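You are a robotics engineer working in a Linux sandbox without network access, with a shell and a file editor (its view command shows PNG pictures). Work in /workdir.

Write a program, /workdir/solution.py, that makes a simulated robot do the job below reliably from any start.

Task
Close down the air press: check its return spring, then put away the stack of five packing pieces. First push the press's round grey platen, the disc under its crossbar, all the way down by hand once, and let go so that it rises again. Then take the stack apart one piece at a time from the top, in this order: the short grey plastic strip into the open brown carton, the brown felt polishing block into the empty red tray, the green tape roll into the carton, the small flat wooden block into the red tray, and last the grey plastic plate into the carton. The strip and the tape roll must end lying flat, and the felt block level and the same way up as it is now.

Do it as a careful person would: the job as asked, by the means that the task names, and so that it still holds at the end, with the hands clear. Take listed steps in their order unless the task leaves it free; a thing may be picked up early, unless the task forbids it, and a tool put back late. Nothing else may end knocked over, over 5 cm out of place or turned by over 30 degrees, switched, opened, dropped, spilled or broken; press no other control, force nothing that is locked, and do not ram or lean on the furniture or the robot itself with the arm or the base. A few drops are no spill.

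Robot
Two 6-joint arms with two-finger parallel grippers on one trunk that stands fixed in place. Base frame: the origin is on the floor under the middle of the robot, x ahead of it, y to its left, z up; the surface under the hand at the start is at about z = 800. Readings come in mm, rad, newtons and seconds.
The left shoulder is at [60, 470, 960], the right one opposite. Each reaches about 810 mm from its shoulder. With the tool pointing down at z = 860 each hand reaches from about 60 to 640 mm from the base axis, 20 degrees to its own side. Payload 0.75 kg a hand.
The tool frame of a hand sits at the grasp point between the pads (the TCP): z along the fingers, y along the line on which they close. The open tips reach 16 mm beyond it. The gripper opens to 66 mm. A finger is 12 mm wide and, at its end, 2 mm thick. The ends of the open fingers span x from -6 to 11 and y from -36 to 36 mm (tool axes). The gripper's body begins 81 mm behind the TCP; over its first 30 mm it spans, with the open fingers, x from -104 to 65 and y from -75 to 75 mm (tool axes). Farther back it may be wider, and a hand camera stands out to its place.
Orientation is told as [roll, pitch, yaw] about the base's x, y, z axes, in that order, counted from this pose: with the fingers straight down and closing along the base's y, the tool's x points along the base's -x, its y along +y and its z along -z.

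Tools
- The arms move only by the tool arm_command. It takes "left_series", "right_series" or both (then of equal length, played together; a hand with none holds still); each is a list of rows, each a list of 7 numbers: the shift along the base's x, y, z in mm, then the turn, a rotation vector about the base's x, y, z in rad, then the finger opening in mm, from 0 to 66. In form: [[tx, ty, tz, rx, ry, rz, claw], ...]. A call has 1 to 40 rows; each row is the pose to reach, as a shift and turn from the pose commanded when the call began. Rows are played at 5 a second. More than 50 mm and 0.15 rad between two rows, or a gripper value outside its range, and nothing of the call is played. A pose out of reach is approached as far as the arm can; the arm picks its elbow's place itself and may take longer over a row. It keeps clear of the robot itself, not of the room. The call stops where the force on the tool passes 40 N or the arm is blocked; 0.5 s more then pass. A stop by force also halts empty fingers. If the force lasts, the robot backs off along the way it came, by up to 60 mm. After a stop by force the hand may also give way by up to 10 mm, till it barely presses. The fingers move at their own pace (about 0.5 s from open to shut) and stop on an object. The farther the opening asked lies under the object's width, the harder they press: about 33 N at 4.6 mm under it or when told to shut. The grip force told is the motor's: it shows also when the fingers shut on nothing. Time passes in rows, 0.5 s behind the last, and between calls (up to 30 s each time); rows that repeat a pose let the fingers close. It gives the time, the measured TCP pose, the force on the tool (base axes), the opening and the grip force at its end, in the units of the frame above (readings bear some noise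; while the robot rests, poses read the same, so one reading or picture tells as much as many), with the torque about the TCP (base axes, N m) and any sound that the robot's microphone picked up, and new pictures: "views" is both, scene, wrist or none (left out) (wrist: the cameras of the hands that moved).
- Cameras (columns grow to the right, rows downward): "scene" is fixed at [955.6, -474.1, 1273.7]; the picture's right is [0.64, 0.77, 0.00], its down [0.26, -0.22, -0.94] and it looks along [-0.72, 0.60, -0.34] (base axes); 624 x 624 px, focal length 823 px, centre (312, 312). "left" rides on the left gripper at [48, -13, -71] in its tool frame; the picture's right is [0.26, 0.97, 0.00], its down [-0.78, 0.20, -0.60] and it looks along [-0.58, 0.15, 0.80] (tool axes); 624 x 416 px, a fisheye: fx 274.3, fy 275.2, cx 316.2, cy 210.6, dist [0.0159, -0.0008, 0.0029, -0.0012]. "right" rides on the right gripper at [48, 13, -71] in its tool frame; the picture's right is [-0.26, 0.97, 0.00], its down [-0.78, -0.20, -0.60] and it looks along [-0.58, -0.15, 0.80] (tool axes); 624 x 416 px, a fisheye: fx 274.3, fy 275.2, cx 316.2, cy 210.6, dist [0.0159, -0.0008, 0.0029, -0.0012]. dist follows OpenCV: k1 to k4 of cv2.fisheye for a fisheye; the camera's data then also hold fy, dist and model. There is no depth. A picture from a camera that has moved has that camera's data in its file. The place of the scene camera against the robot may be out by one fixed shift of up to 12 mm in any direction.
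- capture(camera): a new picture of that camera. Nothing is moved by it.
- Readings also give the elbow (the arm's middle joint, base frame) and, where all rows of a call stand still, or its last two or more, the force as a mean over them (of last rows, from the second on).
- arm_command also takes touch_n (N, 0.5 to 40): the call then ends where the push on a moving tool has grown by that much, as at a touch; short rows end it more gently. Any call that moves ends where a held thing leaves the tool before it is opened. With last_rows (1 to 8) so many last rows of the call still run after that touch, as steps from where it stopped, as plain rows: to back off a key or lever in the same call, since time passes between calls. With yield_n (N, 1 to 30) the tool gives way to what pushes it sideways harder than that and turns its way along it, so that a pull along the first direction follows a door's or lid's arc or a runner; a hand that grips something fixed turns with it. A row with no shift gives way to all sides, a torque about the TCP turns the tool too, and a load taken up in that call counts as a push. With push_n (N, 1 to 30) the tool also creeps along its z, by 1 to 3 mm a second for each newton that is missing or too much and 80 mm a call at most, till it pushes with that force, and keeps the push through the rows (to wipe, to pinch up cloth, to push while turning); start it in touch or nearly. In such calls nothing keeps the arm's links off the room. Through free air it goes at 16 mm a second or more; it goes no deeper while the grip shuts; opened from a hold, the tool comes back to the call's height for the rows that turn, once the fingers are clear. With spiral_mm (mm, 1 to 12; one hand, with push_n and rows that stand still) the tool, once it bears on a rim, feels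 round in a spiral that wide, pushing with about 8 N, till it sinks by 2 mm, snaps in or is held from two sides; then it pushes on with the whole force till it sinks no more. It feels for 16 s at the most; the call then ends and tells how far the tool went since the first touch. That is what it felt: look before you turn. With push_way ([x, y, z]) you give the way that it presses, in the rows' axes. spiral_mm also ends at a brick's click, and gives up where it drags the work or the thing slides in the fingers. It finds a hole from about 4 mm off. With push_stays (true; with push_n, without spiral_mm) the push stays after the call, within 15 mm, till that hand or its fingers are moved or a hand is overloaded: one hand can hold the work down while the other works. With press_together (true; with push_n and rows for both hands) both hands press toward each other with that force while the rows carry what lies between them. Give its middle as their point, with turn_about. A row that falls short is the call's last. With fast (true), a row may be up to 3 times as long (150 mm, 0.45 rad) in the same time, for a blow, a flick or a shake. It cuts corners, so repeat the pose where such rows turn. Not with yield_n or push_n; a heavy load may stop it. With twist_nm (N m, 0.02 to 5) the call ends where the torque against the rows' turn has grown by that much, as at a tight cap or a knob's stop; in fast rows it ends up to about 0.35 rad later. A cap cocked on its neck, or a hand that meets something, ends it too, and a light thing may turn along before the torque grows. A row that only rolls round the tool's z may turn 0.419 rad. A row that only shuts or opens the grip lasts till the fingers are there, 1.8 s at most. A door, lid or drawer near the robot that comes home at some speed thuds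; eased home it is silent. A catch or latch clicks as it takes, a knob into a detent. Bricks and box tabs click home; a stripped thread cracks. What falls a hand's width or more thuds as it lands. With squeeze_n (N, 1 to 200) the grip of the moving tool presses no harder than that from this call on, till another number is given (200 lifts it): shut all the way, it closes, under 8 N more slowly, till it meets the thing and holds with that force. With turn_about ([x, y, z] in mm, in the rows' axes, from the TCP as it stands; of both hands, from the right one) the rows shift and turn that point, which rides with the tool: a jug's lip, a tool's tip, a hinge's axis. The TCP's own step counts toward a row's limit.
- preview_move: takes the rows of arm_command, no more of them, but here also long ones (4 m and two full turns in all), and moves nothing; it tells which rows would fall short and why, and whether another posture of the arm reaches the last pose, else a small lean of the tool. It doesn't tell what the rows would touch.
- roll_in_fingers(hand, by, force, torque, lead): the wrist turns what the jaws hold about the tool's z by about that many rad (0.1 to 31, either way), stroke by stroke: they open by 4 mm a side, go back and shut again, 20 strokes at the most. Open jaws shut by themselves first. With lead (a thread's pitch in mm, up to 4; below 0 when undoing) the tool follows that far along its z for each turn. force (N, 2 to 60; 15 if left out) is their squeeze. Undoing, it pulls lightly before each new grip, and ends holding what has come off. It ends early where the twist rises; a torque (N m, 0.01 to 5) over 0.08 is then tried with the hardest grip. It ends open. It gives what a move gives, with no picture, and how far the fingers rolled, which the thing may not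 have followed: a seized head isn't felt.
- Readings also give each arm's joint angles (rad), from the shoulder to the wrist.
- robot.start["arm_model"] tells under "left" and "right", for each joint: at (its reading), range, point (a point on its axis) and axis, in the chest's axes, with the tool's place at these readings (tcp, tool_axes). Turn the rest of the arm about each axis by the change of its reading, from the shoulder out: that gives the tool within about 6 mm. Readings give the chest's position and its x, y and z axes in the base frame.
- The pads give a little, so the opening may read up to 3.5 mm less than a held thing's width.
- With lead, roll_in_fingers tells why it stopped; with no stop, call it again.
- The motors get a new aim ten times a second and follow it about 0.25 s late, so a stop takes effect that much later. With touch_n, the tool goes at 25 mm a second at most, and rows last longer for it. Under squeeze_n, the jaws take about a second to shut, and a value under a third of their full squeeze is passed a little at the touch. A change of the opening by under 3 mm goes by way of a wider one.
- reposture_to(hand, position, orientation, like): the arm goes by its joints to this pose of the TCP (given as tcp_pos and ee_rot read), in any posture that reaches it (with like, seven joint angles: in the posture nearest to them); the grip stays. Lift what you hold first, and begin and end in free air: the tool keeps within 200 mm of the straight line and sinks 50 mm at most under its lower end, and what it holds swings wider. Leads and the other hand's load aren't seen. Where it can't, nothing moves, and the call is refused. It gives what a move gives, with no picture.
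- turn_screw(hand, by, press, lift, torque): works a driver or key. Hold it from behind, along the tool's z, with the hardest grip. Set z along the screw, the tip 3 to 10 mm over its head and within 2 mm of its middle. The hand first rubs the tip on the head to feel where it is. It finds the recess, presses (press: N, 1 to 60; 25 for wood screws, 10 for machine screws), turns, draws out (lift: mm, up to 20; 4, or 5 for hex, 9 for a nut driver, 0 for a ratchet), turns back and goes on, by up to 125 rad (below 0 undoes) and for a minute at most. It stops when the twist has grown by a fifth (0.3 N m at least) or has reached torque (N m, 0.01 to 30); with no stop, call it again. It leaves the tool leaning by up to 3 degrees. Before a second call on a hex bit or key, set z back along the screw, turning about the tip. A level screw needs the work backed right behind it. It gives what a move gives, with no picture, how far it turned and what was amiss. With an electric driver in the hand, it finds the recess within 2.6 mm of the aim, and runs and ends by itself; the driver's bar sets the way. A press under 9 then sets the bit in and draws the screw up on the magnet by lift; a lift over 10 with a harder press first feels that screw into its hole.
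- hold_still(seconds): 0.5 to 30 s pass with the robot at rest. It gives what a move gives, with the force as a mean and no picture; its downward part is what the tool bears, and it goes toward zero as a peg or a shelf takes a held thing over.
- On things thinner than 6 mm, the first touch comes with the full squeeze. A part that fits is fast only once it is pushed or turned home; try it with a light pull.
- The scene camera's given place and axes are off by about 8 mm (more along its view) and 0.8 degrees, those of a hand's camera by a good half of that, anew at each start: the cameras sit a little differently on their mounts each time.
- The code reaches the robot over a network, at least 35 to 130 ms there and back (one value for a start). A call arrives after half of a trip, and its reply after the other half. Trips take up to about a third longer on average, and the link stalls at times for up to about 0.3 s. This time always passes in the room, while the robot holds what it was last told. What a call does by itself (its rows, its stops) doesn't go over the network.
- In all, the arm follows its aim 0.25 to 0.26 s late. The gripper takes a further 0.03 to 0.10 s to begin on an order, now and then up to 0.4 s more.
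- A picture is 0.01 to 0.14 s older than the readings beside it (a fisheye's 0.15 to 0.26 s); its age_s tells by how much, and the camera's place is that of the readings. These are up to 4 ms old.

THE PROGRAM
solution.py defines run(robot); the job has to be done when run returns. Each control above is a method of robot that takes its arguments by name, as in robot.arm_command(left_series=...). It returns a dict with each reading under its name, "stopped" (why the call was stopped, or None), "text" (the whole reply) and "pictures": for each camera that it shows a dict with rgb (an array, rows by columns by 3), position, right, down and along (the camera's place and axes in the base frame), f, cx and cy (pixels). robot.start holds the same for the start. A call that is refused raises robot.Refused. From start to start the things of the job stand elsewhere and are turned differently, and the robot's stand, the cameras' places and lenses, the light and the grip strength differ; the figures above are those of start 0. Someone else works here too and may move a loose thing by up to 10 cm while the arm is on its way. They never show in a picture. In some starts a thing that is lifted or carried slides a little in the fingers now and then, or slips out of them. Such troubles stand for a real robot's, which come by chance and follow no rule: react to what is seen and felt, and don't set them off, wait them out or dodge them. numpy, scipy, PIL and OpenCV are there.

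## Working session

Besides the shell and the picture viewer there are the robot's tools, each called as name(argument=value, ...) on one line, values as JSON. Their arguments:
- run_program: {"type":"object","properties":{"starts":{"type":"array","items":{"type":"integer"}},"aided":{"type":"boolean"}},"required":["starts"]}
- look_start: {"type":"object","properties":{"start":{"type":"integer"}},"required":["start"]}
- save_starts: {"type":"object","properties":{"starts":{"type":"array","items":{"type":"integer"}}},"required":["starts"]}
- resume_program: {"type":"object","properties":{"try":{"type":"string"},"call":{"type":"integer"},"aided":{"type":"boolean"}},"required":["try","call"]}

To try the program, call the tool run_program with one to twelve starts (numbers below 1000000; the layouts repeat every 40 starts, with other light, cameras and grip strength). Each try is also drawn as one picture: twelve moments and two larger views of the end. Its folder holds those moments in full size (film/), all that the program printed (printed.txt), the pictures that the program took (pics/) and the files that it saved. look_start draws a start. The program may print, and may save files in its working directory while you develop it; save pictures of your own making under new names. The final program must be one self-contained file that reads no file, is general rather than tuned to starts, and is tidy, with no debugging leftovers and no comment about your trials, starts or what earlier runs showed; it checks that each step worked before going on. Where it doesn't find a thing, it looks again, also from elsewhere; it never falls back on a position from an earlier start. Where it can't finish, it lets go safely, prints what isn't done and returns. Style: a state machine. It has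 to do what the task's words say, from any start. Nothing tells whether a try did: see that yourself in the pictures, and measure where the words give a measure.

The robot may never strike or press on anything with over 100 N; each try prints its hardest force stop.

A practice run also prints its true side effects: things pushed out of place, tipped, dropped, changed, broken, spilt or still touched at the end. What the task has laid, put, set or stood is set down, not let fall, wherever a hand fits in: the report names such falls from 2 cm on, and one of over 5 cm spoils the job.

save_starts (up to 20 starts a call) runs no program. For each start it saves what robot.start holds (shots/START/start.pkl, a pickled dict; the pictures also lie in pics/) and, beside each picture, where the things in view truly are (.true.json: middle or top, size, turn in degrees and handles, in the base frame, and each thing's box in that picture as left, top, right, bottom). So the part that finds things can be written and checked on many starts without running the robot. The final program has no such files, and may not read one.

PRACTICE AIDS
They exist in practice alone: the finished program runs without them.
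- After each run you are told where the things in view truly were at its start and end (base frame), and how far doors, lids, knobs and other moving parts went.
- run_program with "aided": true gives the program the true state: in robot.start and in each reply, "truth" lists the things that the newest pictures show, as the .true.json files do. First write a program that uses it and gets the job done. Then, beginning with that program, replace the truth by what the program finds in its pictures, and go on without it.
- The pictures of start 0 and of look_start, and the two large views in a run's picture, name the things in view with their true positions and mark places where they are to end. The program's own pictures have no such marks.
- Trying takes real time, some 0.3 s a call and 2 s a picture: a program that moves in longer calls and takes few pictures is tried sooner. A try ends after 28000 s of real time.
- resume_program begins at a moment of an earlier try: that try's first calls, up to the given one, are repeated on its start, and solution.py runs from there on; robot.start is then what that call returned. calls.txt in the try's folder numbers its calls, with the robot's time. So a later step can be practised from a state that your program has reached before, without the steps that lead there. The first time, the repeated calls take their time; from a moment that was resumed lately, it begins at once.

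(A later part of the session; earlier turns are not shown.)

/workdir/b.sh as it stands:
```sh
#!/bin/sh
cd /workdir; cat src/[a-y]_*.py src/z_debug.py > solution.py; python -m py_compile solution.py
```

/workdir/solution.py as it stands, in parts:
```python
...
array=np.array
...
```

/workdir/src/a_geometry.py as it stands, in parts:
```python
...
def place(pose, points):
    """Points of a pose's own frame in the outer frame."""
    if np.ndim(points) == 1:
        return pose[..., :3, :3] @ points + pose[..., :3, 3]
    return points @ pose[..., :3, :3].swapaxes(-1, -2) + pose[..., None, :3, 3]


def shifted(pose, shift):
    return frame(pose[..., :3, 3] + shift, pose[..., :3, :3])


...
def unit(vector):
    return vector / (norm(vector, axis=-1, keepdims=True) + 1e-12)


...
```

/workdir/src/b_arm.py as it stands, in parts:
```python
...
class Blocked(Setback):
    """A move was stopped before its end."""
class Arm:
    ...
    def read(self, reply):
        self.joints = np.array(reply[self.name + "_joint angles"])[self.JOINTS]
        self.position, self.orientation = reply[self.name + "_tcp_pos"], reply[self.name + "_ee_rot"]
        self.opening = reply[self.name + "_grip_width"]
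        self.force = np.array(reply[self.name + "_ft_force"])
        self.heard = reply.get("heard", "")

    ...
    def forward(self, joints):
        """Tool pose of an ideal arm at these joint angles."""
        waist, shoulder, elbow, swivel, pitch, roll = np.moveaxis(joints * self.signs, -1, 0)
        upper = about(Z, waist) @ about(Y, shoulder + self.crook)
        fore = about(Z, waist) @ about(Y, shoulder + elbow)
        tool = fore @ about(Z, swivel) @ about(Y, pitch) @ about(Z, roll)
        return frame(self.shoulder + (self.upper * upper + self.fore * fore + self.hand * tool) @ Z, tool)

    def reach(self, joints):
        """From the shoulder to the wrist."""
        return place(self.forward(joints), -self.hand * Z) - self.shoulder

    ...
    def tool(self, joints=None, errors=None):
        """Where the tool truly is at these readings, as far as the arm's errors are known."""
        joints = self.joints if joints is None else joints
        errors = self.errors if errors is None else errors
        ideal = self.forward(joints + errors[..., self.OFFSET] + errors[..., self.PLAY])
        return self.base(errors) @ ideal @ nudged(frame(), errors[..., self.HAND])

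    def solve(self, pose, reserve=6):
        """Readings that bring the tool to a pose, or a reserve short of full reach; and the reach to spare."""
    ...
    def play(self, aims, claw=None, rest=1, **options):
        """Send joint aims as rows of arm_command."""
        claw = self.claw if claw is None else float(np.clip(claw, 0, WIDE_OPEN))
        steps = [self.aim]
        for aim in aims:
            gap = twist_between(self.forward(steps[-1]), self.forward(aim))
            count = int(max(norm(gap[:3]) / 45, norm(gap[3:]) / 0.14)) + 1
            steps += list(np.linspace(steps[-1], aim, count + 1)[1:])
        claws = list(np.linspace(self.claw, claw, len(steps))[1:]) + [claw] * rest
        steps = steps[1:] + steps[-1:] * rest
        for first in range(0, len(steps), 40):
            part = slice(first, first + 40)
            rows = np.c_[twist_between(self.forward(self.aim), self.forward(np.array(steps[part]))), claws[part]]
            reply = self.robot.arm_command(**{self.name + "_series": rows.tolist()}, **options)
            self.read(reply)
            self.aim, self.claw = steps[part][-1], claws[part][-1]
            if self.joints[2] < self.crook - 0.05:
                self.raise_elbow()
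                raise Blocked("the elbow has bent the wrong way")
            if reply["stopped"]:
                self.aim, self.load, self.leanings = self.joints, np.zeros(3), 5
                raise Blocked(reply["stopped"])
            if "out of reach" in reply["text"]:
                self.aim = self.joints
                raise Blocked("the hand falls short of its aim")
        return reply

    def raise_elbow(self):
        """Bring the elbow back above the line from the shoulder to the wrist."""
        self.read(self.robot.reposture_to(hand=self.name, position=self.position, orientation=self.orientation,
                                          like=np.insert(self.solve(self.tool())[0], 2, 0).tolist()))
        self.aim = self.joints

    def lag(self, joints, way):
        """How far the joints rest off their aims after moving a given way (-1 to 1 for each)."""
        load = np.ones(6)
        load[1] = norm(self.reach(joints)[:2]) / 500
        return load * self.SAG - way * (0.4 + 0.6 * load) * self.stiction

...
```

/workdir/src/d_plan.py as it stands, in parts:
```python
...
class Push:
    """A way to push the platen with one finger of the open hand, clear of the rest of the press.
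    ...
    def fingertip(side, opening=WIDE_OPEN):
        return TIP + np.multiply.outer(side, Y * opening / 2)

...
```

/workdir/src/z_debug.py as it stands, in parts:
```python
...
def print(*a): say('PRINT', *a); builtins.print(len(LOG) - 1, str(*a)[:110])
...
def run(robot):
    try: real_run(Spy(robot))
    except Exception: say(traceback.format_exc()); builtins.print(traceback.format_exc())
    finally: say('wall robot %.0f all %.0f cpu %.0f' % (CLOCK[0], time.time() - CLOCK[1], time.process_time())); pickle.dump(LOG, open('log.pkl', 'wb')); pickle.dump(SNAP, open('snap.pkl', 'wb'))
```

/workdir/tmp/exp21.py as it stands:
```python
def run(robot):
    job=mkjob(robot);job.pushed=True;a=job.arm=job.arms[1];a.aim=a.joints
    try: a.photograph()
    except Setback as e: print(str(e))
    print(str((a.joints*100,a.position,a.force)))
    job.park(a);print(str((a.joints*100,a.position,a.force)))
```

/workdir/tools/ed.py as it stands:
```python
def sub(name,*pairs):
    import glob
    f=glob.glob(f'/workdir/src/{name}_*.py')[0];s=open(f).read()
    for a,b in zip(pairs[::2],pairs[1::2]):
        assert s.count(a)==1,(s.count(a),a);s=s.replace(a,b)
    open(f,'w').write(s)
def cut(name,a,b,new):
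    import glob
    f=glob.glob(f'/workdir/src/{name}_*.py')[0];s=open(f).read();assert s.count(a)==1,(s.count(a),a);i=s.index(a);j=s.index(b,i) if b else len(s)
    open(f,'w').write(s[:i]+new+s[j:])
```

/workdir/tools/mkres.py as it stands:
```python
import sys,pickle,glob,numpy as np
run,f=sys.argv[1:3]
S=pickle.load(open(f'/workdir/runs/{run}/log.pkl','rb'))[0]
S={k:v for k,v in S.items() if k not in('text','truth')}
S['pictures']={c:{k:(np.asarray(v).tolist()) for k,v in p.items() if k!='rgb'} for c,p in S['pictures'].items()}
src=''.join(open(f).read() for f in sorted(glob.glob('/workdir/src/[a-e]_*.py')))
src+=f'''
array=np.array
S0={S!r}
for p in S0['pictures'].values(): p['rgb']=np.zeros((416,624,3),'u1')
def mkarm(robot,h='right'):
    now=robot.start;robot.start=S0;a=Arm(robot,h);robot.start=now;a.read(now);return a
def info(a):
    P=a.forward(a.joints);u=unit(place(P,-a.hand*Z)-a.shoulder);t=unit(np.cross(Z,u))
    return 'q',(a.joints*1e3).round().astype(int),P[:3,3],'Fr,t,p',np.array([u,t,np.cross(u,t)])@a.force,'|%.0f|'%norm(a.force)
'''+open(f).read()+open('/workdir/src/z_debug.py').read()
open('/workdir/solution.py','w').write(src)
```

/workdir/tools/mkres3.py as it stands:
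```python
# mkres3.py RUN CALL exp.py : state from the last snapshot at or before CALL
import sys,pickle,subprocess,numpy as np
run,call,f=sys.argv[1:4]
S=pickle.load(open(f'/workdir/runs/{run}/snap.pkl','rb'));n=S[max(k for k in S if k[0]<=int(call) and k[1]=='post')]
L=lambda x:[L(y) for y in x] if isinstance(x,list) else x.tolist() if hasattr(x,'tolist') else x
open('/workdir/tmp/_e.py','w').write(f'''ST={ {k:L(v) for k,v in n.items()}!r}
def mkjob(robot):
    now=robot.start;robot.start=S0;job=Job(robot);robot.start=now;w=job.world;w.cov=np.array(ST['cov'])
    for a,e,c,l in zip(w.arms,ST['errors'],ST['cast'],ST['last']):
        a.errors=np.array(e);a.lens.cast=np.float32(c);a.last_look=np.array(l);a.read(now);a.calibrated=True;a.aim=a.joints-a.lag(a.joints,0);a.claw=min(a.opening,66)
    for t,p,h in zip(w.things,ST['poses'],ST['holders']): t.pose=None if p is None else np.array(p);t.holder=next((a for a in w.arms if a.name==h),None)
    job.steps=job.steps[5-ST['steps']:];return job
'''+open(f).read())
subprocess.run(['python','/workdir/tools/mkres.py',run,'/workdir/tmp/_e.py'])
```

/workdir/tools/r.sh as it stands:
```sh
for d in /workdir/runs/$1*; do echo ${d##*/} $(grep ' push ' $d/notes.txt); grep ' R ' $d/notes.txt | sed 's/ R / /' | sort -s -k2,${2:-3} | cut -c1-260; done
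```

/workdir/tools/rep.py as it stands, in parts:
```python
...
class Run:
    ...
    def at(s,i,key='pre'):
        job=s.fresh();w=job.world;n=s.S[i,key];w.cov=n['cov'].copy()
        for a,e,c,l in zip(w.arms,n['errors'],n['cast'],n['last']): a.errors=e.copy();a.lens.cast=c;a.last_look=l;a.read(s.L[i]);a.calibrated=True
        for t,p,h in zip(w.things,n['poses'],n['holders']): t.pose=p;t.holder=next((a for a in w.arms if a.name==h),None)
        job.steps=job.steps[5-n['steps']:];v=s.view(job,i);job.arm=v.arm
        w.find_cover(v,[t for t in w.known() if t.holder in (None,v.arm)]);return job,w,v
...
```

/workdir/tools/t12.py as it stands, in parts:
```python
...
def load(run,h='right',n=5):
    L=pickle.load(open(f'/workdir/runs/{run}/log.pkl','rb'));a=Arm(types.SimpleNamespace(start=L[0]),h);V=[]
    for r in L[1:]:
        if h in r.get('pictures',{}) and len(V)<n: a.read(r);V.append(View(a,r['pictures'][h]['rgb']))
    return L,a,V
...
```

```bash
cd /workdir; python - <<'E'
import pickle,numpy as np
L=pickle.load(open(f'runs/054_start160/log.pkl','rb'));h='left'
for k in range(0,5):
    r=L[k];print(k,r['call'],r['time'],r[h+'_tcp_pos'],r[h+'_joint angles'],r.get('args',{}).get('like'))
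print(L[2]['text'][-420:])
E
```

```text
0 start 156.8 [361.8, -23.2, 1035.0] [0.944, 1.004, 0.0, 0.021, 0.239, 1.925, 2.587] None
1 arm_command 157.9 [361.9, -23.2, 1035.0] [0.944, 1.004, 0.0, 0.023, 0.239, 1.925, 2.587] None
2 reposture_to 159.2 [362.5, -23.2, 1027.3] [0.946, 1.009, 0.0, 0.037, 0.234, 1.922, 2.587] [0.9439999999999998, 0.7645735623563529, 0.0, 0.5065656643440465, 0.22764116075260962, 1.685298382964235, 2.5391832971015234]
3 arm_command 160.5 [362.4, -21.9, 1032.0] [0.944, 1.002, 0.0, 0.035, 0.234, 1.927, 2.594] None
4 reposture_to 161.7 [362.4, -22.2, 1024.6] [0.946, 1.011, 0.0, 0.044, 0.232, 1.927, 2.594] [0.9439999999999997, 0.7685149912706274, 0.0, 0.5065656643440465, 0.22297169359804833, 1.6930341568080192, 2.5484709309350304]
_pos: [235.9, -441.5, 1108.3]
right_ee_rot: [0.07, 0.039, 0.051]
right_ft_force: [0.6, -0.1, -0.2]
right_ft_torque: [0.0, 0.0, -0.01]
right_grip_width: 66.0
right_finger_force: 0.1
right_joint angles: [0.08, -0.56, 0.0, 1.925, 0.073, 1.812, 0.047]
right_elbow: [-49.0, -479.0, 1246.1]
chest position: [-0.1, 0.0, 960.0]
chest axes: [[1.0, 0.0, 0.0], [0.0, 1.0, 0.0], [0.0, 0.0, 1.0]]
stops so far: 4, the hardest at 42 N
```

```bash
cd /workdir; cat > tmp/e.py <<'E'
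from ed import *
cut('b','    def raise_elbow(self):','    def lag(','''    def raise_elbow(self):
        """Draw the arm in by its joints, which brings the elbow back above the line to the wrist."""
        joints = self.solve(self.tool(), self.AT_EASE)[0]
        self.read(self.robot.reposture_to(hand=self.name, position=(self.forward(joints)[:3, 3] + 15 * Z).tolist(),
                                          orientation=self.orientation, like=np.insert(joints, 2, 0).tolist()))
        self.aim = self.joints - self.lag(self.joints, 0)

''')
sub('b','''        self.position, self.orientation = reply[self.name + "_tcp_pos"], reply[self.name + "_ee_rot"]
''','''        self.orientation = list(reply[self.name + "_ee_rot"])
''')
sub('z','builtins.print(traceback.format_exc())','builtins.print(traceback.format_exc()[-500:])')
E
PYTHONPATH=tools python tmp/e.py; python tools/mkres3.py 053_start160 44 tmp/exp21.py
```

```text
(no output)
```

resume_program(try="053_start160", call=44)

```text
start 160: the program ran to its end; ended at 160 s after 2 calls; force stops 0; side effects: none; picture: runs/055_start160/film.png
truly, at the start (base frame, mm): press platen middle [651.0, -43.0, 946.0], slid to -0.0 (shut 0.0, open 70.0); short grey plastic strip middle [360.0, -30.0, 882.0], turned -90.0 degrees; coaster carton middle [411.0, 162.0, 822.0], turned 75.0 degrees; felt polishing block middle [360.0, -30.0, 858.0], turned -90.0 degrees; red parts tray middle [310.0, -171.0, 816.0], turned -10.0 degrees; insulating tape middle [360.0, -30.0, 832.0], turned -90.0 degrees; wooden packing piece middle [360.0, -30.0, 819.0], turned -90.0 degrees; grey plastic plate middle [360.0, -30.0, 807.0], turned -90.0 degrees; clamp pad middle [527.0, -134.0, 830.0],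 slid to -0.0 (shut 0.0, open 30.0); pine blank middle [572.0, 247.0, 834.0], turned -88.0 degrees; pine blank middle [571.0, 247.0, 822.0], turned -88.0 degrees; pine blank middle [572.0, 247.0, 810.0], turned -90.0 degrees; fittings drawer middle [356.0, 43.0, 675.0], slid to 0.0 (shut 0.0, open 340.0)
truly, at the end (base frame, mm): press platen middle [651.0, -43.0, 946.0], slid to -0.0 (shut 0.0, open 70.0); short grey plastic strip middle [360.0, -30.0, 882.0], turned -90.0 degrees; coaster carton middle [411.0, 162.0, 822.0], turned 75.0 degrees; felt polishing block middle [360.0, -30.0, 858.0], turned -90.0 degrees; red parts tray middle [310.0, -171.0, 816.0], turned -10.0 degrees; insulating tape middle [360.0, -30.0, 832.0], turned -90.0 degrees; wooden packing piece middle [360.0, -30.0, 819.0], turned -90.0 degrees; grey plastic plate middle [360.0, -30.0, 807.0], turned -90.0 degrees; clamp pad middle [527.0, -134.0, 830.0], slid to -0.0 (shut 0.0, open 30.0); fittings drawer middle [356.0, 43.0, 675.0], slid to 0.0 (shut 0.0, open 340.0); grooved pine coaster middle [669.0, -165.0, 864.0], turned -90.0 degrees; pine blank middle [572.0, 247.0, 834.0], turned -88.0 degrees; pine blank middle [571.0, 247.0, 822.0], turned -88.0 degrees; pine blank middle [572.0, 247.0, 810.0], turned -90.0 degrees; mill door middle [474.0, -773.0, 1110.0], turned to 0.0 degrees (shut 0.0, open 110.0); clear acrylic offcut middle [444.0, -404.0, 755.0], turned -108.0 degrees
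truly, parts that move: press platen slides from 0 (shut) to 70 (open) mm: -0 at the start, -0 to -0 on the way, -0 at the end; clamp pad slides from 0 (shut) to 30 (open) mm: -0 at the start, -0 to -0 on the way, -0 at the end; fittings drawer slides from 0 (shut) to 340 (open) mm: 0 at the start, 0 to 0 on the way, 0 at the end; mill door turns from 0 (shut) to 110 (open) degrees: 0 at the start, 0 to 0 on the way, 0 at the end
2 the elbow has bent the wrong way
Traceback (most recent call last):
  File "solution.py", line 1653, in run
    try: real_run(Spy(robot))
         ~~~~~~~~^^^^^^^^^^^^
  File "solution.py", line 1597, in run
    print(str((a.joints*100,a.position,a.force)))
                            ^^^^^^^^^^
AttributeError: 'Arm' object has no attribute 'position'
```

```bash
cd /workdir; python - <<'E'
import pickle,numpy as np
L=pickle.load(open(f'runs/055_start160/log.pkl','rb'));h='left'
for k in range(0,3):
    r=L[k];print(k,r['call'],r['time'],r[h+'_tcp_pos'],r[h+'_joint angles'],r[h+'_ft_force'])
E
./b.sh; cat tmp/exp18.py >> solution.py; echo "REPS=5;VARIANTS=[dict(GIVE=g,SHORTEST=s) for g,s in ((10,16),(10,24),(7,24),(4.5,24),(4.5,16))]" >> solution.py
```

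```text
0 start 156.8 [361.8, -23.2, 1035.0] [0.944, 1.004, 0.0, 0.021, 0.239, 1.925, 2.587] [-4.3, 6.2, -3.9]
1 arm_command 157.8 [361.9, -23.2, 1035.0] [0.944, 1.004, 0.0, 0.023, 0.239, 1.925, 2.587] [-3.6, 4.6, -2.6]
2 reposture_to 159.7 [355.8, -14.5, 1032.5] [0.944, 0.998, 0.0, 0.035, 0.243, 1.976, 2.594] [10.7, -15.7, 12.6]
```

run_program(starts=[180,186,179,160], aided=true)

```text
start 180: the program ran to its end; ended at 560 s after 264 calls; force stops 1, the hardest at 43 N; side effects: none; picture: runs/056_start180/film.png
truly, at the start (base frame, mm): press platen middle [651.0, -93.0, 946.0], slid to -0.0 (shut 0.0, open 70.0); short grey plastic strip middle [360.0, -80.0, 882.0], turned -90.0 degrees; coaster carton middle [420.0, 44.0, 822.0], turned -80.0 degrees; felt polishing block middle [360.0, -80.0, 858.0], turned -90.0 degrees; red parts tray middle [320.0, -218.0, 816.0], turned -86.0 degrees; insulating tape middle [360.0, -80.0, 832.0], turned -90.0 degrees; wooden packing piece middle [360.0, -80.0, 819.0], turned -90.0 degrees; grey plastic plate middle [360.0, -80.0, 807.0], turned -90.0 degrees; clamp pad middle [527.0, -184.0, 830.0], slid to -0.0 (shut 0.0, open 30.0); pine blank middle [572.0, 197.0, 834.0], turned -88.0 degrees; pine blank middle [571.0, 197.0, 822.0], turned -88.0 degrees; black suction head middle [653.0, -345.0, 885.0], turned -90.0 degrees; grooved pine coaster middle [669.0, -214.0, 864.0], turned -90.0 degrees; pine blank middle [572.0, 197.0, 810.0], turned -90.0 degrees; fittings drawer middle [356.0, -7.0, 675.0], slid to 0.0 (shut 0.0, open 340.0)
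truly, at the end (base frame, mm): press platen middle [651.0, -93.0, 946.0], slid to -0.0 (shut 0.0, open 70.0); short grey plastic strip middle [360.0, -80.0, 882.0], turned -90.0 degrees; coaster carton middle [420.0, 44.0, 822.0], turned -80.0 degrees; felt polishing block middle [360.0, -80.0, 858.0], turned -90.0 degrees; red parts tray middle [320.0, -218.0, 816.0], turned -86.0 degrees; insulating tape middle [360.0, -80.0, 832.0], turned -90.0 degrees; wooden packing piece middle [360.0, -80.0, 819.0], turned -90.0 degrees; grey plastic plate middle [360.0, -80.0, 807.0], turned -90.0 degrees; grooved pine coaster middle [669.0, -214.0, 864.0], turned -90.0 degrees; clamp pad middle [527.0, -184.0, 830.0], slid to -0.0 (shut 0.0, open 30.0); pine blank middle [572.0, 197.0, 834.0], turned -88.0 degrees; pine blank middle [571.0, 197.0, 822.0], turned -88.0 degrees; pine blank middle [572.0, 197.0, 810.0], turned -90.0 degrees; blue glue dauber middle [690.0, 195.0, 826.0], turned -80.0 degrees; transfer pusher middle [681.0, -319.0, 873.0], slid to -0.0 (shut 0.0, open 122.0); black suction head middle [653.0, -345.0, 885.0], turned -90.0 degrees
truly, parts that move: press platen slides from 0 (shut) to 70 (open) mm: -0 at the start, -0 to 70 on the way, -0 at the end; clamp pad slides from 0 (shut) to 30 (open) mm: -0 at the start, -0 to -0 on the way, -0 at the end; fittings drawer slides from 0 (shut) to 340 (open) mm: 0 at the start, 0 to 0 on the way, 0 at the end; transfer pusher slides from 0 (shut) to 122 (open) mm: -0 at the start, -0 to -0 on the way, -0 at the end; mill door turns from 0 (shut) to 110 (open) degrees: 0 at the start, 0 to 0 on the way, 0 at the end
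240 Not done: the strip is not laid in the carton; the felt block is not laid in the red tray; the tape roll is no

start 186: the program ran to its end; ended at 558 s after 264 calls; force stops 4, the hardest at 40 N; side effects: none; picture: runs/056_start186/film.png
truly, at the start (base frame, mm): press platen middle [651.0, -93.0, 946.0], slid to -0.0 (shut 0.0, open 70.0); short grey plastic strip middle [360.0, -80.0, 882.0], turned -90.0 degrees; coaster carton middle [394.0, 143.0, 822.0], turned 20.0 degrees; felt polishing block middle [360.0, -80.0, 858.0], turned -90.0 degrees; red parts tray middle [317.0, -242.0, 816.0], turned -174.0 degrees; insulating tape middle [360.0, -80.0, 832.0], turned -90.0 degrees; wooden packing piece middle [360.0, -80.0, 819.0], turned -90.0 degrees; grey plastic plate middle [360.0, -80.0, 807.0], turned -90.0 degrees; clamp pad middle [527.0, -184.0, 830.0], slid to -0.0 (shut 0.0, open 30.0); pine blank middle [572.0, 197.0, 834.0], turned -88.0 degrees; pine blank middle [571.0, 197.0, 822.0], turned -88.0 degrees; pine blank middle [572.0, 197.0, 810.0], turned -90.0 degrees; fittings drawer middle [356.0, -7.0, 675.0], slid to 0.0 (shut 0.0, open 340.0)
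truly, at the end (base frame, mm): press platen middle [651.0, -93.0, 946.0], slid to -0.0 (shut 0.0, open 70.0); short grey plastic strip middle [360.0, -80.0, 882.0], turned -90.0 degrees; coaster carton middle [394.0, 143.0, 822.0], turned 20.0 degrees; felt polishing block middle [360.0, -80.0, 858.0], turned -90.0 degrees; red parts tray middle [317.0, -242.0, 816.0], turned -174.0 degrees; insulating tape middle [360.0, -80.0, 832.0], turned -90.0 degrees; wooden packing piece middle [360.0, -80.0, 819.0], turned -90.0 degrees; grey plastic plate middle [360.0, -80.0, 807.0], turned -90.0 degrees; grooved pine coaster middle [669.0, -215.0, 864.0], turned -90.0 degrees; clamp pad middle [527.0, -184.0, 830.0], slid to -0.0 (shut 0.0, open 30.0); pine blank middle [572.0, 197.0, 834.0], turned -88.0 degrees; pine blank middle [571.0, 197.0, 822.0], turned -88.0 degrees; pine blank middle [572.0, 197.0, 810.0], turned -90.0 degrees; blue glue dauber middle [690.0, 195.0, 826.0], turned -80.0 degrees; transfer pusher middle [681.0, -319.0, 873.0], slid to -0.0 (shut 0.0, open 122.0); black suction head middle [653.0, -345.0, 885.0], turned -90.0 degrees
truly, parts that move: press platen slides from 0 (shut) to 70 (open) mm: -0 at the start, -0 to 70 on the way, -0 at the end; clamp pad slides from 0 (shut) to 30 (open) mm: -0 at the start, -0 to -0 on the way, -0 at the end; fittings drawer slides from 0 (shut) to 340 (open) mm: 0 at the start, 0 to 0 on the way, 0 at the end; transfer pusher slides from 0 (shut) to 122 (open) mm: -0 at the start, -0 to -0 on the way, -0 at the end; mill door turns from 0 (shut) to 110 (open) degrees: 0 at the start, 0 to 0 on the way, 0 at the end; black vacuum lever turns from -25 (shut) to 25 (open) degrees: -25 at the start, -25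 to -25 on the way, -25 at the end
241 Not done: the strip is not laid in the carton; the felt block is not laid in the red tray; the tape roll is no

start 179: the program ran to its end; ended at 486 s after 254 calls; force stops 60, the hardest at 50 N; side effects: none; picture: runs/056_start179/film.png
truly, at the start (base frame, mm): press platen middle [751.0, -193.0, 946.0], slid to -0.0 (shut 0.0, open 70.0); short grey plastic strip middle [460.0, -180.0, 882.0], turned -90.0 degrees; coaster carton middle [496.0, -3.0, 822.0], turned -35.0 degrees; felt polishing block middle [460.0, -180.0, 858.0], turned -90.0 degrees; red parts tray middle [377.0, -316.0, 816.0], turned -168.0 degrees; insulating tape middle [460.0, -180.0, 832.0], turned -90.0 degrees; wooden packing piece middle [460.0, -180.0, 819.0], turned -90.0 degrees; grey plastic plate middle [460.0, -180.0, 807.0], turned -90.0 degrees
truly, at the end (base frame, mm): press platen middle [751.0, -193.0, 946.0], slid to -0.0 (shut 0.0, open 70.0); short grey plastic strip middle [460.0, -180.0, 882.0], turned -90.0 degrees; coaster carton middle [496.0, -3.0, 822.0], turned -35.0 degrees; felt polishing block middle [460.0, -180.0, 858.0], turned -90.0 degrees; red parts tray middle [377.0, -316.0, 816.0], turned -168.0 degrees; insulating tape middle [460.0, -180.0, 832.0], turned -90.0 degrees; wooden packing piece middle [460.0, -180.0, 819.0], turned -90.0 degrees; grey plastic plate middle [460.0, -180.0, 807.0], turned -90.0 degrees; grooved pine coaster middle [769.0, -315.0, 864.0], turned -90.0 degrees; clamp pad middle [627.0, -284.0, 830.0], slid to -0.0 (shut 0.0, open 30.0); pine blank middle [672.0, 97.0, 834.0], turned -88.0 degrees; pine blank middle [671.0, 97.0, 822.0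], turned -88.0 degrees; blue glue dauber middle [790.0, 95.0, 826.0], turned -80.0 degrees; transfer pusher middle [781.0, -419.0, 873.0], slid to -0.0 (shut 0.0, open 122.0); black suction head middle [753.0, -445.0, 885.0], turned -90.0 degrees; black vacuum lever middle [913.0, 115.0, 883.0], turned to -25.0 degrees (shut -25.0, open 25.0)
truly, parts that move: press platen slides from 0 (shut) to 70 (open) mm: -0 at the start, -0 to 70 on the way, -0 at the end; fittings drawer slides from 0 (shut) to 340 (open) mm: 0 at the start, 0 to 0 on the way, 0 at the end; clamp pad slides from 0 (shut) to 30 (open) mm: -0 at the start, -0 to -0 on the way, -0 at the end; tools drawer slides from 0 (shut) to 340 (open) mm: 0 at the start, 0 to 0 on the way, 0 at the end; transfer pusher slides from 0 (shut) to 122 (open) mm: -0 at the start, -0 to -0 on the way, -0 at the end; black vacuum lever turns from -25 (shut) to 25 (open) degrees: -25 at the start, -25 to -25 on the way, -25 at the end
243 Not done: the strip is not laid in the carton; the felt block is not laid in the red tray; the tape roll is no

start 160: the program ran to its end; ended at 530 s after 261 calls; force stops 57, the hardest at 56 N; side effects: none; picture: runs/056_start160/film.png
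truly, at the start (base frame, mm): press platen middle [651.0, -43.0, 946.0], slid to -0.0 (shut 0.0, open 70.0); short grey plastic strip middle [360.0, -30.0, 882.0], turned -90.0 degrees; coaster carton middle [411.0, 162.0, 822.0], turned 75.0 degrees; felt polishing block middle [360.0, -30.0, 858.0], turned -90.0 degrees; red parts tray middle [310.0, -171.0, 816.0], turned -10.0 degrees; insulating tape middle [360.0, -30.0, 832.0], turned -90.0 degrees; wooden packing piece middle [360.0, -30.0, 819.0], turned -90.0 degrees; grey plastic plate middle [360.0, -30.0, 807.0], turned -90.0 degrees; clamp pad middle [527.0, -134.0, 830.0], slid to -0.0 (shut 0.0, open 30.0); pine blank middle [572.0, 247.0, 834.0], turned -88.0 degrees; pine blank middle [571.0, 247.0, 822.0], turned -88.0 degrees; pine blank middle [572.0, 247.0, 810.0], turned -90.0 degrees; fittings drawer middle [356.0, 43.0, 675.0], slid to 0.0 (shut 0.0, open 340.0)
truly, at the end (base frame, mm): press platen middle [651.0, -43.0, 946.0], slid to -0.0 (shut 0.0, open 70.0); short grey plastic strip middle [360.0, -30.0, 882.0], turned -90.0 degrees; coaster carton middle [411.0, 162.0, 822.0], turned 75.0 degrees; felt polishing block middle [360.0, -30.0, 858.0], turned -90.0 degrees; red parts tray middle [310.0, -171.0, 816.0], turned -10.0 degrees; insulating tape middle [360.0, -30.0, 832.0], turned -90.0 degrees; wooden packing piece middle [360.0, -30.0, 819.0], turned -90.0 degrees; grey plastic plate middle [360.0, -30.0, 807.0], turned -90.0 degrees; grooved pine coaster middle [669.0, -165.0, 864.0], turned -90.0 degrees; clamp pad middle [527.0, -134.0, 830.0], slid to -0.0 (shut 0.0, open 30.0); transfer pusher middle [681.0, -269.0, 873.0], slid to -0.0 (shut 0.0, open 122.0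); black suction head middle [653.0, -295.0, 885.0], turned -90.0 degrees; pine blank middle [572.0, 247.0, 834.0], turned -88.0 degrees; pine blank middle [571.0, 247.0, 822.0], turned -88.0 degrees; blue glue dauber middle [690.0, 245.0, 826.0], turned -80.0 degrees; pine blank middle [572.0, 247.0, 810.0], turned -90.0 degrees
truly, parts that move: press platen slides from 0 (shut) to 70 (open) mm: -0 at the start, -0 to 70 on the way, -0 at the end; clamp pad slides from 0 (shut) to 30 (open) mm: -0 at the start, -0 to -0 on the way, -0 at the end; fittings drawer slides from 0 (shut) to 340 (open) mm: 0 at the start, 0 to 0 on the way, 0 at the end; transfer pusher slides from 0 (shut) to 122 (open) mm: -0 at the start, -0 to -0 on the way, -0 at the end; mill door turns from 0 (shut) to 110 (open) degrees: 0 at the start, 0 to 0 on the way, 0 at the end
244 Not done: the strip is not laid in the carton; the felt block is not laid in the red tray; the tape roll is no
```

```bash
cd /workdir; sh tools/r.sh 056 | sed 's/ F[-0-9]*,[-0-9]*//g'
```

```text
056_start160 27 push left 7.7 [ -1. 6.4 23. 23.4 40.7 -29. 76.6]
38 10 16 39@25|X4/8@24|X4/8@23|68@27T [70.0] W1 
105 10 16 43@26|X3/7@25|X3/8@23|X3/8@24|65@25T|X4/5@24|69@25 [70.0] W1 
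167 10 16 40@25|X8/8@23|69@25T [70.0] W1 
233 10 16 43@26|X3/8@25|X3/8@23|68@25T [70.0] W1 
48 10 24 42@26|X7/7@24|69@24T [70.0] W1 
125 10 24 41@25|X4/8@24|X3/9@22|X3/8@22|60@25|X4/6@23|X6/6T@23|X6/6@23|69@25 [70.0] W1 
183 10 24 47@27|X3/7@26|X2/7@24|X3/8@23|68@26T [70.0] W1 
244 10 24 43@26|X3/7@25|X3/8@23|68@25T [70.0] W1 
88 4.5 16 45@28|X3/6@26|X3/6@25|X3/8@23|X3/8@24|65@25|69@24 [70.0] W1 
158 4.5 16 45@26|X3/6@25|X3/7@24|68@26T [70.0] W1 
220 4.5 16 47@27|X3/6@27|X2/6@23|68@26T [70.0] W1 
71 4.5 24 46@26|X4/6@26|X3/6@24|68@26T [70.0] W1 
146 4.5 24 44@26|X3/6@24|X3/7@23|69@26T [70.0] W1 
209 4.5 24 48@28|X3/6@26|X3/5@24|X3/6@24|X3/8@24|69@26T [70.0] W0 
58 7 24 40@25|X7/7@24|67@24T [70.0] W1 
135 7 24 40@24|X7/7@22|69@25T [70.0] W1 
194 7 24 46@26|X3/7@25|X3/7@23|69@25T [70.0] W1 
056_start179 28 push right 0.9 [ -1. -5.2 26.9 -23.4 14.8 21.8 36. ]
36 10 16 47@28|X3/7@28|69@28T [70.0] W0 
139 10 16 45@27|X3/7@28|X3/8@27|65@28T|X4/5@28|X4/4@28|X4/5@28|X8/8@30|X3/4@28|X6/6@28|X3/4@26|X4/5@28|X3/8@26|57@27|X2/6@27|X4/6@27|X6/7@28|X3/5@27|X7/7@27|X4/5@28|X6/6@30|69@28 [70.0] W0 
243 10 16 43@28|X3/8@27|X3/8@28|69@28T [70.0] W0 
53 10 24 44@27|X3/7@28|X3/8@28|63@28|X3/6@27|X3/5@27|X4/5@28|68@28T [70.0] W0 
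150 10 24 47@28|X3/7@28|X4/8@28|68@28T [70.0] W0 
92 4.5 16 46@28|X3/6@27|X3/7@27|X3/8@27|69@28T [69.9] W0 
228 4.5 16 32@27|X4/9@28|X6/8@28|X4/5@27|X6/6@26|X5/5@28|X3/4@28|X6/6@27|68@28T [68.8] W0 
77 4.5 24 32@27|X3/9@27|X2/8@26|69@28T [70.0] W0 
207 4.5 24 45@28|X3/6@29|X3/7@29|69@27T [70.0] W0 
65 7 24 X3/8@26|37@29|X9/9T@26|69@27 [70.0] W0 
192 7 24 34@27|X3/8@27|X3/8@28|56@27|X4/6@30|X4/6@28|X4/7@27|X3/8@27|X5/8@29|X1/6@28|X7/8@28|X5/6@27|X4/6@27|X7/7T@29|X6/6@27|X6/6@28|X4/5@28|X7/7@27|69@28 [70.0] W0 
056_start180 28 push right 4.0 [ -1. -10.7 23.1 -34.5 24.2 10. 54.1]
38 10 16 33@22|72@23T [70.0] W0 
76 10 16 38@23|71@23T [70.0] W0 
120 10 16 37@23|71@23T [70.0] W0 
173 10 16 42@24|71@24T [70.0] W0 
218 10 16 32@22|71@23T [70.0] W0 
46 10 24 36@22|71@23T [70.0] W0 
85 10 24 31@22|71@22T [70.0] W0 
132 10 24 37@22|71@22T [70.0] W0 
186 10 24 30@22|64@23|X3/5@23|72@23T [70.0] W0 
226 10 24 38@22|71@22T [70.0] W0 
67 4.5 16 27@23|70@24T [68.9] W0 
113 4.5 16 33@22|71@22T [70.0] W0 
161 4.5 16 39@22|69@23T [68.3] W0 
210 4.5 16 35@23|71@24T [70.0] W0 
60 4.5 24 40@23|71@23T [70.0] W0 
104 4.5 24 35@23|71@24T [70.0] W0 
151 4.5 24 37@22|70@22T [70.0] W0 
203 4.5 24 35@22|69@22T [68.8] W0 
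240 4.5 24 41@22|70@24T [69.4] W0 
53 7 24 35@24|70@24T [70.0] W0 
93 7 24 33@22|71@22T [70.0] W0 
142 7 24 33@22|71@22T [70.0] W0 
193 7 24 33@23|71@23T [70.0] W0 
233 7 24 28@23|71@23T [70.0] W0 
056_start186 28 push right 3.6 [ -1. -9.2 23.2 -33. 20.5 13.1 50.1]
35 10 16 33@22|68@22T [70.0] W0 
77 10 16 33@22|68@22T [70.0] W0 
129 10 16 30@22|X3/8@23|68@24T [70.0] W0 
172 10 16 36@22|69@23T [70.0] W0 
225 10 16 33@22|68@23T [70.0] W0 
43 10 24 34@22|69@23T [70.0] W0 
85 10 24 38@22|68@22T [70.0] W0 
136 10 24 36@23|69@23T [62.7] W1 
186 10 24 31@22|X3/8@23|67@23T [70.0] W0 
234 10 24 39@23|69@24T [70.0] W0 
67 4.5 16 35@23|68@24T [70.0] W0 
120 4.5 16 35@22|29@18|X4/9@21|45@26|68@26T [70.0] W0 
162 4.5 16 32@22|68@22T [70.0] W0 
216 4.5 16 40@22|68@23T [70.0] W0 
60 4.5 24 35@22|68@22T [70.0] W0 
105 4.5 24 39@22|68@23T [70.0] W0 
155 4.5 24 34@22|68@22T [70.0] W0 
207 4.5 24 40@23|67@24T [70.0] W0 
52 7 24 38@23|68@24T [70.0] W0 
96 7 24 33@21|68@23T [70.0] W0 
143 7 24 38@22|69@22T [70.0] W0 
198 7 24 37@22|68@23T [70.0] W0 
241 7 24 32@22|68@22T [70.0] W0 
```

```bash
cd /workdir; cat > tmp/g3.py <<'E'
exec(open('/workdir/tools/rep.py').read().split("if __name__")[0])
np.set_printoptions(precision=0)
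R=Run(sys.argv[1]);i=max(k[0] for k in R.S if k[1]=='post' and k[0]<30);job,w,v=R.at(i,'post');a=v.arm;h=a.name
for k in range(int(sys.argv[2]),int(sys.argv[3])):
    r=R.L[k]
    if r['call']!='arm_command': print('--');continue
    a.read(R.L[k-1] if h+'_tcp_pos' in R.L[k-1] else R.L[k-2]);q0=a.joints;a.read(r)
    u=unit(a.reach(a.joints));t=unit(np.cross(Z,u));n=np.cross(u,t)
    d=Push.TOUCH-place(inv(job.press.pose)@a.tool(),Push.fingertip(-1.,a.opening))[2]
    print(k,len(r['args'][h+'_series']),(r['stopped'] or '')[11:17],'d%.0f'%d,(a.joints*1e3).astype(int),((a.joints-q0)*1e3).round().astype(int),(np.array([u,t,n])@a.force).round().astype(int))
E
python tmp/g3.py 056_start160 28 50; python tmp/g3.py 056_start180 29 36
```

```text
28 3  d-9 [  791   937  1016 -2398   571   977] [ 0 -4  4  2 -1  0] [27  1 -6]
29 4  d-8 [  787   934  1030 -2431   569  1008] [ -4  -3  14 -33  -2  32] [26  1 15]
30 8  d39 [  731   934   969 -1943   220   855] [ -56    0  -61  488 -349 -154] [-12   0  32]
31 8 row 4  d35 [  757   946   970 -2051   321   810] [  26   12    1 -108  101  -45] [-9 -1  5]
32 8  d26 [  780   976  1040 -2517   553   984] [  23   30   70 -466  232  174] [ 2  3 23]
33 8 row 4  d32 [  777   974  1022 -2426   489   983] [ -3  -2 -17  91 -64  -1] [-4 -1  4]
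34 4  d25 [  784   983  1030 -2496   571   977] [  7   9   7 -70  82  -6] [ 5 -1 21]
35 8  d68 [  731   977   990 -2166   248  1086] [ -53   -6  -40  330 -323  109] [ 0 -1 28]
36 14 row 4  d61 [  740   979   960 -2056   265   904] [   9    2  -30  110   17 -182] [ 4 -1  2]
37 12  d-8 [  787   935  1018 -2423   555  1004] [  47  -44   58 -367  290  100] [-4  0 -7]
38 5  d-38 [  820   895  1014 -2243   625   794] [  33  -40   -4  180   70 -210] [ 9  2 -8]
39 9  d-16 [  791   920  1028 -2396   572   993] [ -29   25   14 -153  -53  199] [ 0 -2  4]
40 3  d-10 [  791   934  1018 -2396   571   995] [ 0 14 -9  0 -1  2] [-27  -2   5]
41 4  d-7 [  791   939  1025 -2412   579  1010] [  0   5   6 -16   8  16] [14  1 17]
42 8  d42 [  733   937   974 -1943   229   846] [ -58   -2  -51  469 -350 -165] [-9 -2 27]
43 7 row 7  d37 [  784   977  1006 -2325   476   888] [  51   40   33 -382  247   42] [-20  -4   5]
44 5  d33 [  782   991  1037 -2512   571   998] [  -2   14   30 -187   95  110] [ 4 -2 22]
45 8  d69 [  728   986   972 -2171   230  1087] [ -54   -5  -65  341 -341   89] [-11  -4  32]
46 14  d-1 [  787   972   953 -2346   525   951] [  59  -14  -19 -175  295 -136] [-21  -3  -8]
47 6 row 3  d-10 [  787   949   974 -2349   534   969] [  0 -23  21  -3   9  18] [-28  -2   6]
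48 5  d-43 [  822   901   998 -2238   642   801] [  35  -48   24  111  108 -168] [28  1 -8]
49 8  d-16 [  789   923  1026 -2410   571   993] [ -33   22   28 -172  -71  192] [6 0 3]
29 3  d-7 [  866   923   803 -1066   930   892] [  0   1  -3  18   5 -19] [23 -1 -7]
30 3  d-3 [  866   923   815 -1072   925   904] [ 0  0 12 -6 -5 12] [34  2 -8]
31 3  d-13 [  864   920   798 -1082   927   915] [ -2  -3 -17 -10   2  11] [26  1 -9]
32 3  d-8 [  866   918   813 -1080   929   916] [ 2 -2 15  2  2  1] [32 -1 -8]
33 3  d0 [  866   922   833 -1093   922   927] [  0   4  20 -13  -7  11] [ 4  1 17]
34 8  d33 [ 775  916  730 -531  916  572] [ -91   -6 -103  562   -6 -355] [-22  -6  23]
35 7  d32 [  864   977   810 -1063   925   901] [  89   61   80 -532    9  329] [ 9  0 22]
```

```bash
cd /workdir; cat > tmp/exp21.py <<'E'
def run(robot):
    job=mkjob(robot);job.pushed=True;a=job.arm=job.arms[1];a.aim=a.joints
    def show(t,r): a.read(r);print(str((t,(a.joints*100).round(),r['left_tcp_pos'],r['stopped'],'reach' in r['text'])))
    u=unit(a.reach(a.joints))
    for d in (100,200):
        j=a.solve(shifted(a.tool(),30*Z),d)[0]
        try: show(d,robot.reposture_to(hand='left',position=a.forward(j)[:3,3].tolist(),orientation=a.orientation,like=np.insert(j,2,0).tolist()))
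        except robot.Refused as e: print(str(e))
        if a.joints[2]>.2: return
    for d in (5,10,20,40):
        show(d,robot.arm_command(left_series=[[*(u*s),0,0,0,40] for s in (d,d,0,-20,-40,-40)]))
        if a.joints[2]>.2: return
E
python tools/mkres3.py 053_start160 44 tmp/exp21.py
```

```text
(no output)
```

resume_program(try="053_start160", call=44)

```text
start 160: the program ran to its end; ended at 166 s after 6 calls; force stops 0; side effects: none; picture: runs/057_start160/film.png
truly, at the start (base frame, mm): press platen middle [651.0, -43.0, 946.0], slid to -0.0 (shut 0.0, open 70.0); short grey plastic strip middle [360.0, -30.0, 882.0], turned -90.0 degrees; coaster carton middle [411.0, 162.0, 822.0], turned 75.0 degrees; felt polishing block middle [360.0, -30.0, 858.0], turned -90.0 degrees; red parts tray middle [310.0, -171.0, 816.0], turned -10.0 degrees; insulating tape middle [360.0, -30.0, 832.0], turned -90.0 degrees; wooden packing piece middle [360.0, -30.0, 819.0], turned -90.0 degrees; grey plastic plate middle [360.0, -30.0, 807.0], turned -90.0 degrees; clamp pad middle [527.0, -134.0, 830.0], slid to -0.0 (shut 0.0, open 30.0); pine blank middle [572.0, 247.0, 834.0], turned -88.0 degrees; pine blank middle [571.0, 247.0, 822.0], turned -88.0 degrees; pine blank middle [572.0, 247.0, 810.0], turned -90.0 degrees; fittings drawer middle [356.0, 43.0, 675.0], slid to 0.0 (shut 0.0, open 340.0)
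truly, at the end (base frame, mm): press platen middle [651.0, -43.0, 946.0], slid to -0.0 (shut 0.0, open 70.0); short grey plastic strip middle [360.0, -30.0, 882.0], turned -90.0 degrees; coaster carton middle [411.0, 162.0, 822.0], turned 75.0 degrees; felt polishing block middle [360.0, -30.0, 858.0], turned -90.0 degrees; red parts tray middle [310.0, -171.0, 816.0], turned -10.0 degrees; insulating tape middle [360.0, -30.0, 832.0], turned -90.0 degrees; wooden packing piece middle [360.0, -30.0, 819.0], turned -90.0 degrees; grey plastic plate middle [360.0, -30.0, 807.0], turned -90.0 degrees; clamp pad middle [527.0, -134.0, 830.0], slid to -0.0 (shut 0.0, open 30.0); fittings drawer middle [356.0, 43.0, 675.0], slid to 0.0 (shut 0.0, open 340.0); pine blank middle [572.0, 247.0, 834.0], turned -88.0 degrees; grooved pine coaster middle [669.0, -165.0, 864.0], turned -90.0 degrees; pine blank middle [571.0, 247.0, 822.0], turned -88.0 degrees; pine blank middle [572.0, 247.0, 810.0], turned -90.0 degrees; mill door middle [474.0, -773.0, 1110.0], turned to 0.0 degrees (shut 0.0, open 110.0); clear acrylic offcut middle [444.0, -404.0, 755.0], turned -108.0 degrees
truly, parts that move: press platen slides from 0 (shut) to 70 (open) mm: -0 at the start, -0 to -0 on the way, -0 at the end; clamp pad slides from 0 (shut) to 30 (open) mm: -0 at the start, -0 to -0 on the way, -0 at the end; fittings drawer slides from 0 (shut) to 340 (open) mm: 0 at the start, 0 to 0 on the way, 0 at the end; mill door turns from 0 (shut) to 110 (open) degrees: 0 at the start, 0 to 0 on the way, 0 at the end
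1 (100, array([ 95.,  98.,   3.,  25., 198., 259.]), [352.9, -12.6, 1042.0], None, False)
2 (200, array([ 95., 100.,   3.,  25., 204., 259.]), [346.0, -5.2, 1033.1], None, False)
3 (5, array([ 95., 100.,   3.,  25., 204., 259.]), [345.9, -5.2, 1033.1], 'stopped in row 6 (left hand): the arm
4 (10, array([ 95., 100.,   7.,  25., 202., 259.]), [347.6, -8.4, 1020.0], None, True)
5 (20, array([ 95., 100.,   8.,  25., 201., 259.]), [347.5, -8.4, 1018.7], None, True)
6 (40, array([ 95., 100.,   8.,  25., 201., 259.]), [347.5, -8.4, 1018.9], None, True)
```

```bash
cd /workdir; python - <<'E'
import pickle,numpy as np
L=pickle.load(open(f'runs/057_start160/log.pkl','rb'));h='left'
for k in range(1,7):
    r=L[k];print(k,r['time'],np.round(r['args'].get('position',0)),np.round(r['args'].get('like',0),2),r[h+'_ee_rot'],r['text'].split('chest axes')[1].split('\n')[1:])
L=pickle.load(open(f'runs/053_start160/log.pkl','rb'))
for k in (40,41,42): r=L[k];print(k,r['time'],len(r['args'][h+'_series']),r['text'].split('chest axes')[1].split('\n')[1:])
E
```

```text
1 159.2 [ 304.   57. 1011.] [0.94 0.29 0.   1.37 0.23 1.3  2.46] [0.103, 0.239, 1.542] ['stops so far: 4, the hardest at 42 N']
2 160.6 [244. 138. 966.] [0.95 0.03 0.   1.88 0.25 1.11 2.41] [0.141, 0.183, 1.536] ['stops so far: 4, the hardest at 42 N']
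3 163.0 0 0 [0.141, 0.183, 1.536] ['stops so far: 5, the hardest at 42 N', 'stopped in row 6 (left hand): the arm was blocked; the commanded pose is now the measured one']
4 163.9 0 0 [0.155, 0.169, 1.539] ['stops so far: 5, the hardest at 42 N']
5 164.8 0 0 [0.157, 0.168, 1.539] ['stops so far: 5, the hardest at 42 N']
6 165.6 0 0 [0.157, 0.168, 1.539] ['stops so far: 5, the hardest at 42 N']
40 141.0 13 ['stops so far: 3, the hardest at 42 N']
41 151.2 40 ['stops so far: 3, the hardest at 42 N']
42 153.8 7 ['stops so far: 3, the hardest at 42 N']
```

```bash
cd /workdir; cat > tmp/e.py <<'E'
from ed import *
cut('b','    def raise_elbow(self):','    def lag(','''    def raise_elbow(self):
        """An elbow that has sunk through the straight position comes back as the straight arm sinks."""
        for _ in range(4):
            if self.joints[2] < self.crook:
                straight = self.joints + (self.joints[2] - self.crook) * np.array([0, 0.5, -1, 0, 0, 0])
                sweep = np.array([(0, -0.1, 0, 0, 0, 0), (0, 0, 0, 0, 0, 0), (0, -0.2, 0.5, 0, 0, 0)])
                self.aim = self.joints - self.lag(self.joints, 0)
                with suppress(Blocked):
                    self.play(straight + sweep)

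''')
sub('b','''        self.orientation = list(reply[self.name + "_ee_rot"])
''','','''            if self.joints[2] < self.crook - 0.05:
                self.raise_elbow()
                raise Blocked("the elbow has bent the wrong way")
''','')
E
PYTHONPATH=tools python tmp/e.py; cat > tmp/exp21.py <<'E'
def run(robot):
    job=mkjob(robot);job.pushed=True;a=job.arm=job.arms[1];a.aim=a.joints
    def show(t,r): a.read(r);builtins.print(str((t,(a.joints*100).round(),r['left_tcp_pos'],r['stopped'],[l[50:] for l in r['text'].split('\n') if 'reach' in l])))
    a.raise_elbow()
    for r in LOG[1:]: show(0,r)
    for d in (1,2,3,4,5):
        if a.joints[2]>.2: return
        u=unit(a.reach(a.joints));n=unit(Z-u[2]*u)
        show(d,robot.arm_command(left_series=[[*(u*s+n*h),0,0,0,40] for s,h in ((d,0),(d-1,30),(d,0),(d-1,-30),(-20,-35),(-20,-35))]))
E
python tools/mkres3.py 053_start160 44 tmp/exp21.py
```

```text
(no output)
```

resume_program(try="053_start160", call=44)

```text
start 160: the program ran to its end; ended at 159 s after 1 calls; force stops 0; side effects: none; picture: runs/058_start160/film.png
truly, at the start (base frame, mm): press platen middle [651.0, -43.0, 946.0], slid to -0.0 (shut 0.0, open 70.0); short grey plastic strip middle [360.0, -30.0, 882.0], turned -90.0 degrees; coaster carton middle [411.0, 162.0, 822.0], turned 75.0 degrees; felt polishing block middle [360.0, -30.0, 858.0], turned -90.0 degrees; red parts tray middle [310.0, -171.0, 816.0], turned -10.0 degrees; insulating tape middle [360.0, -30.0, 832.0], turned -90.0 degrees; wooden packing piece middle [360.0, -30.0, 819.0], turned -90.0 degrees; grey plastic plate middle [360.0, -30.0, 807.0], turned -90.0 degrees; clamp pad middle [527.0, -134.0, 830.0], slid to -0.0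 (shut 0.0, open 30.0); pine blank middle [572.0, 247.0, 834.0], turned -88.0 degrees; pine blank middle [571.0, 247.0, 822.0], turned -88.0 degrees; pine blank middle [572.0, 247.0, 810.0], turned -90.0 degrees; fittings drawer middle [356.0, 43.0, 675.0], slid to 0.0 (shut 0.0, open 340.0)
truly, at the end (base frame, mm): press platen middle [651.0, -43.0, 946.0], slid to -0.0 (shut 0.0, open 70.0); short grey plastic strip middle [360.0, -30.0, 882.0], turned -90.0 degrees; coaster carton middle [411.0, 162.0, 822.0], turned 75.0 degrees; felt polishing block middle [360.0, -30.0, 858.0], turned -90.0 degrees; red parts tray middle [310.0, -171.0, 816.0], turned -10.0 degrees; insulating tape middle [360.0, -30.0, 832.0], turned -90.0 degrees; wooden packing piece middle [360.0, -30.0, 819.0], turned -90.0 degrees; grey plastic plate middle [360.0, -30.0, 807.0], turned -90.0 degrees; fittings drawer middle [356.0, 43.0, 675.0], slid to 0.0 (shut 0.0, open 340.0); clamp pad middle [527.0, -134.0, 830.0], slid to -0.0 (shut 0.0, open 30.0); pine blank middle [572.0, 247.0, 834.0], turned -88.0 degrees; pine blank middle [571.0, 247.0, 822.0], turned -88.0 degrees; pine blank middle [572.0, 247.0, 810.0], turned -90.0 degrees; blue parts box middle [570.0, 305.0, 822.0], turned -90.0 degrees; mill door middle [474.0, -773.0, 1110.0], turned to 0.0 degrees (shut 0.0, open 110.0); clear acrylic offcut middle [444.0, -404.0, 755.0], turned -108.0 degrees
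truly, parts that move: press platen slides from 0 (shut) to 70 (open) mm: -0 at the start, -0 to -0 on the way, -0 at the end; clamp pad slides from 0 (shut) to 30 (open) mm: -0 at the start, -0 to -0 on the way, -0 at the end; fittings drawer slides from 0 (shut) to 340 (open) mm: 0 at the start, 0 to 0 on the way, 0 at the end; mill door turns from 0 (shut) to 110 (open) degrees: 0 at the start, 0 to 0 on the way, 0 at the end
(0, array([ 95.,  76.,  69.,  24., 193., 259.]), [316.9, 39.0, 983.2], None, [])
```

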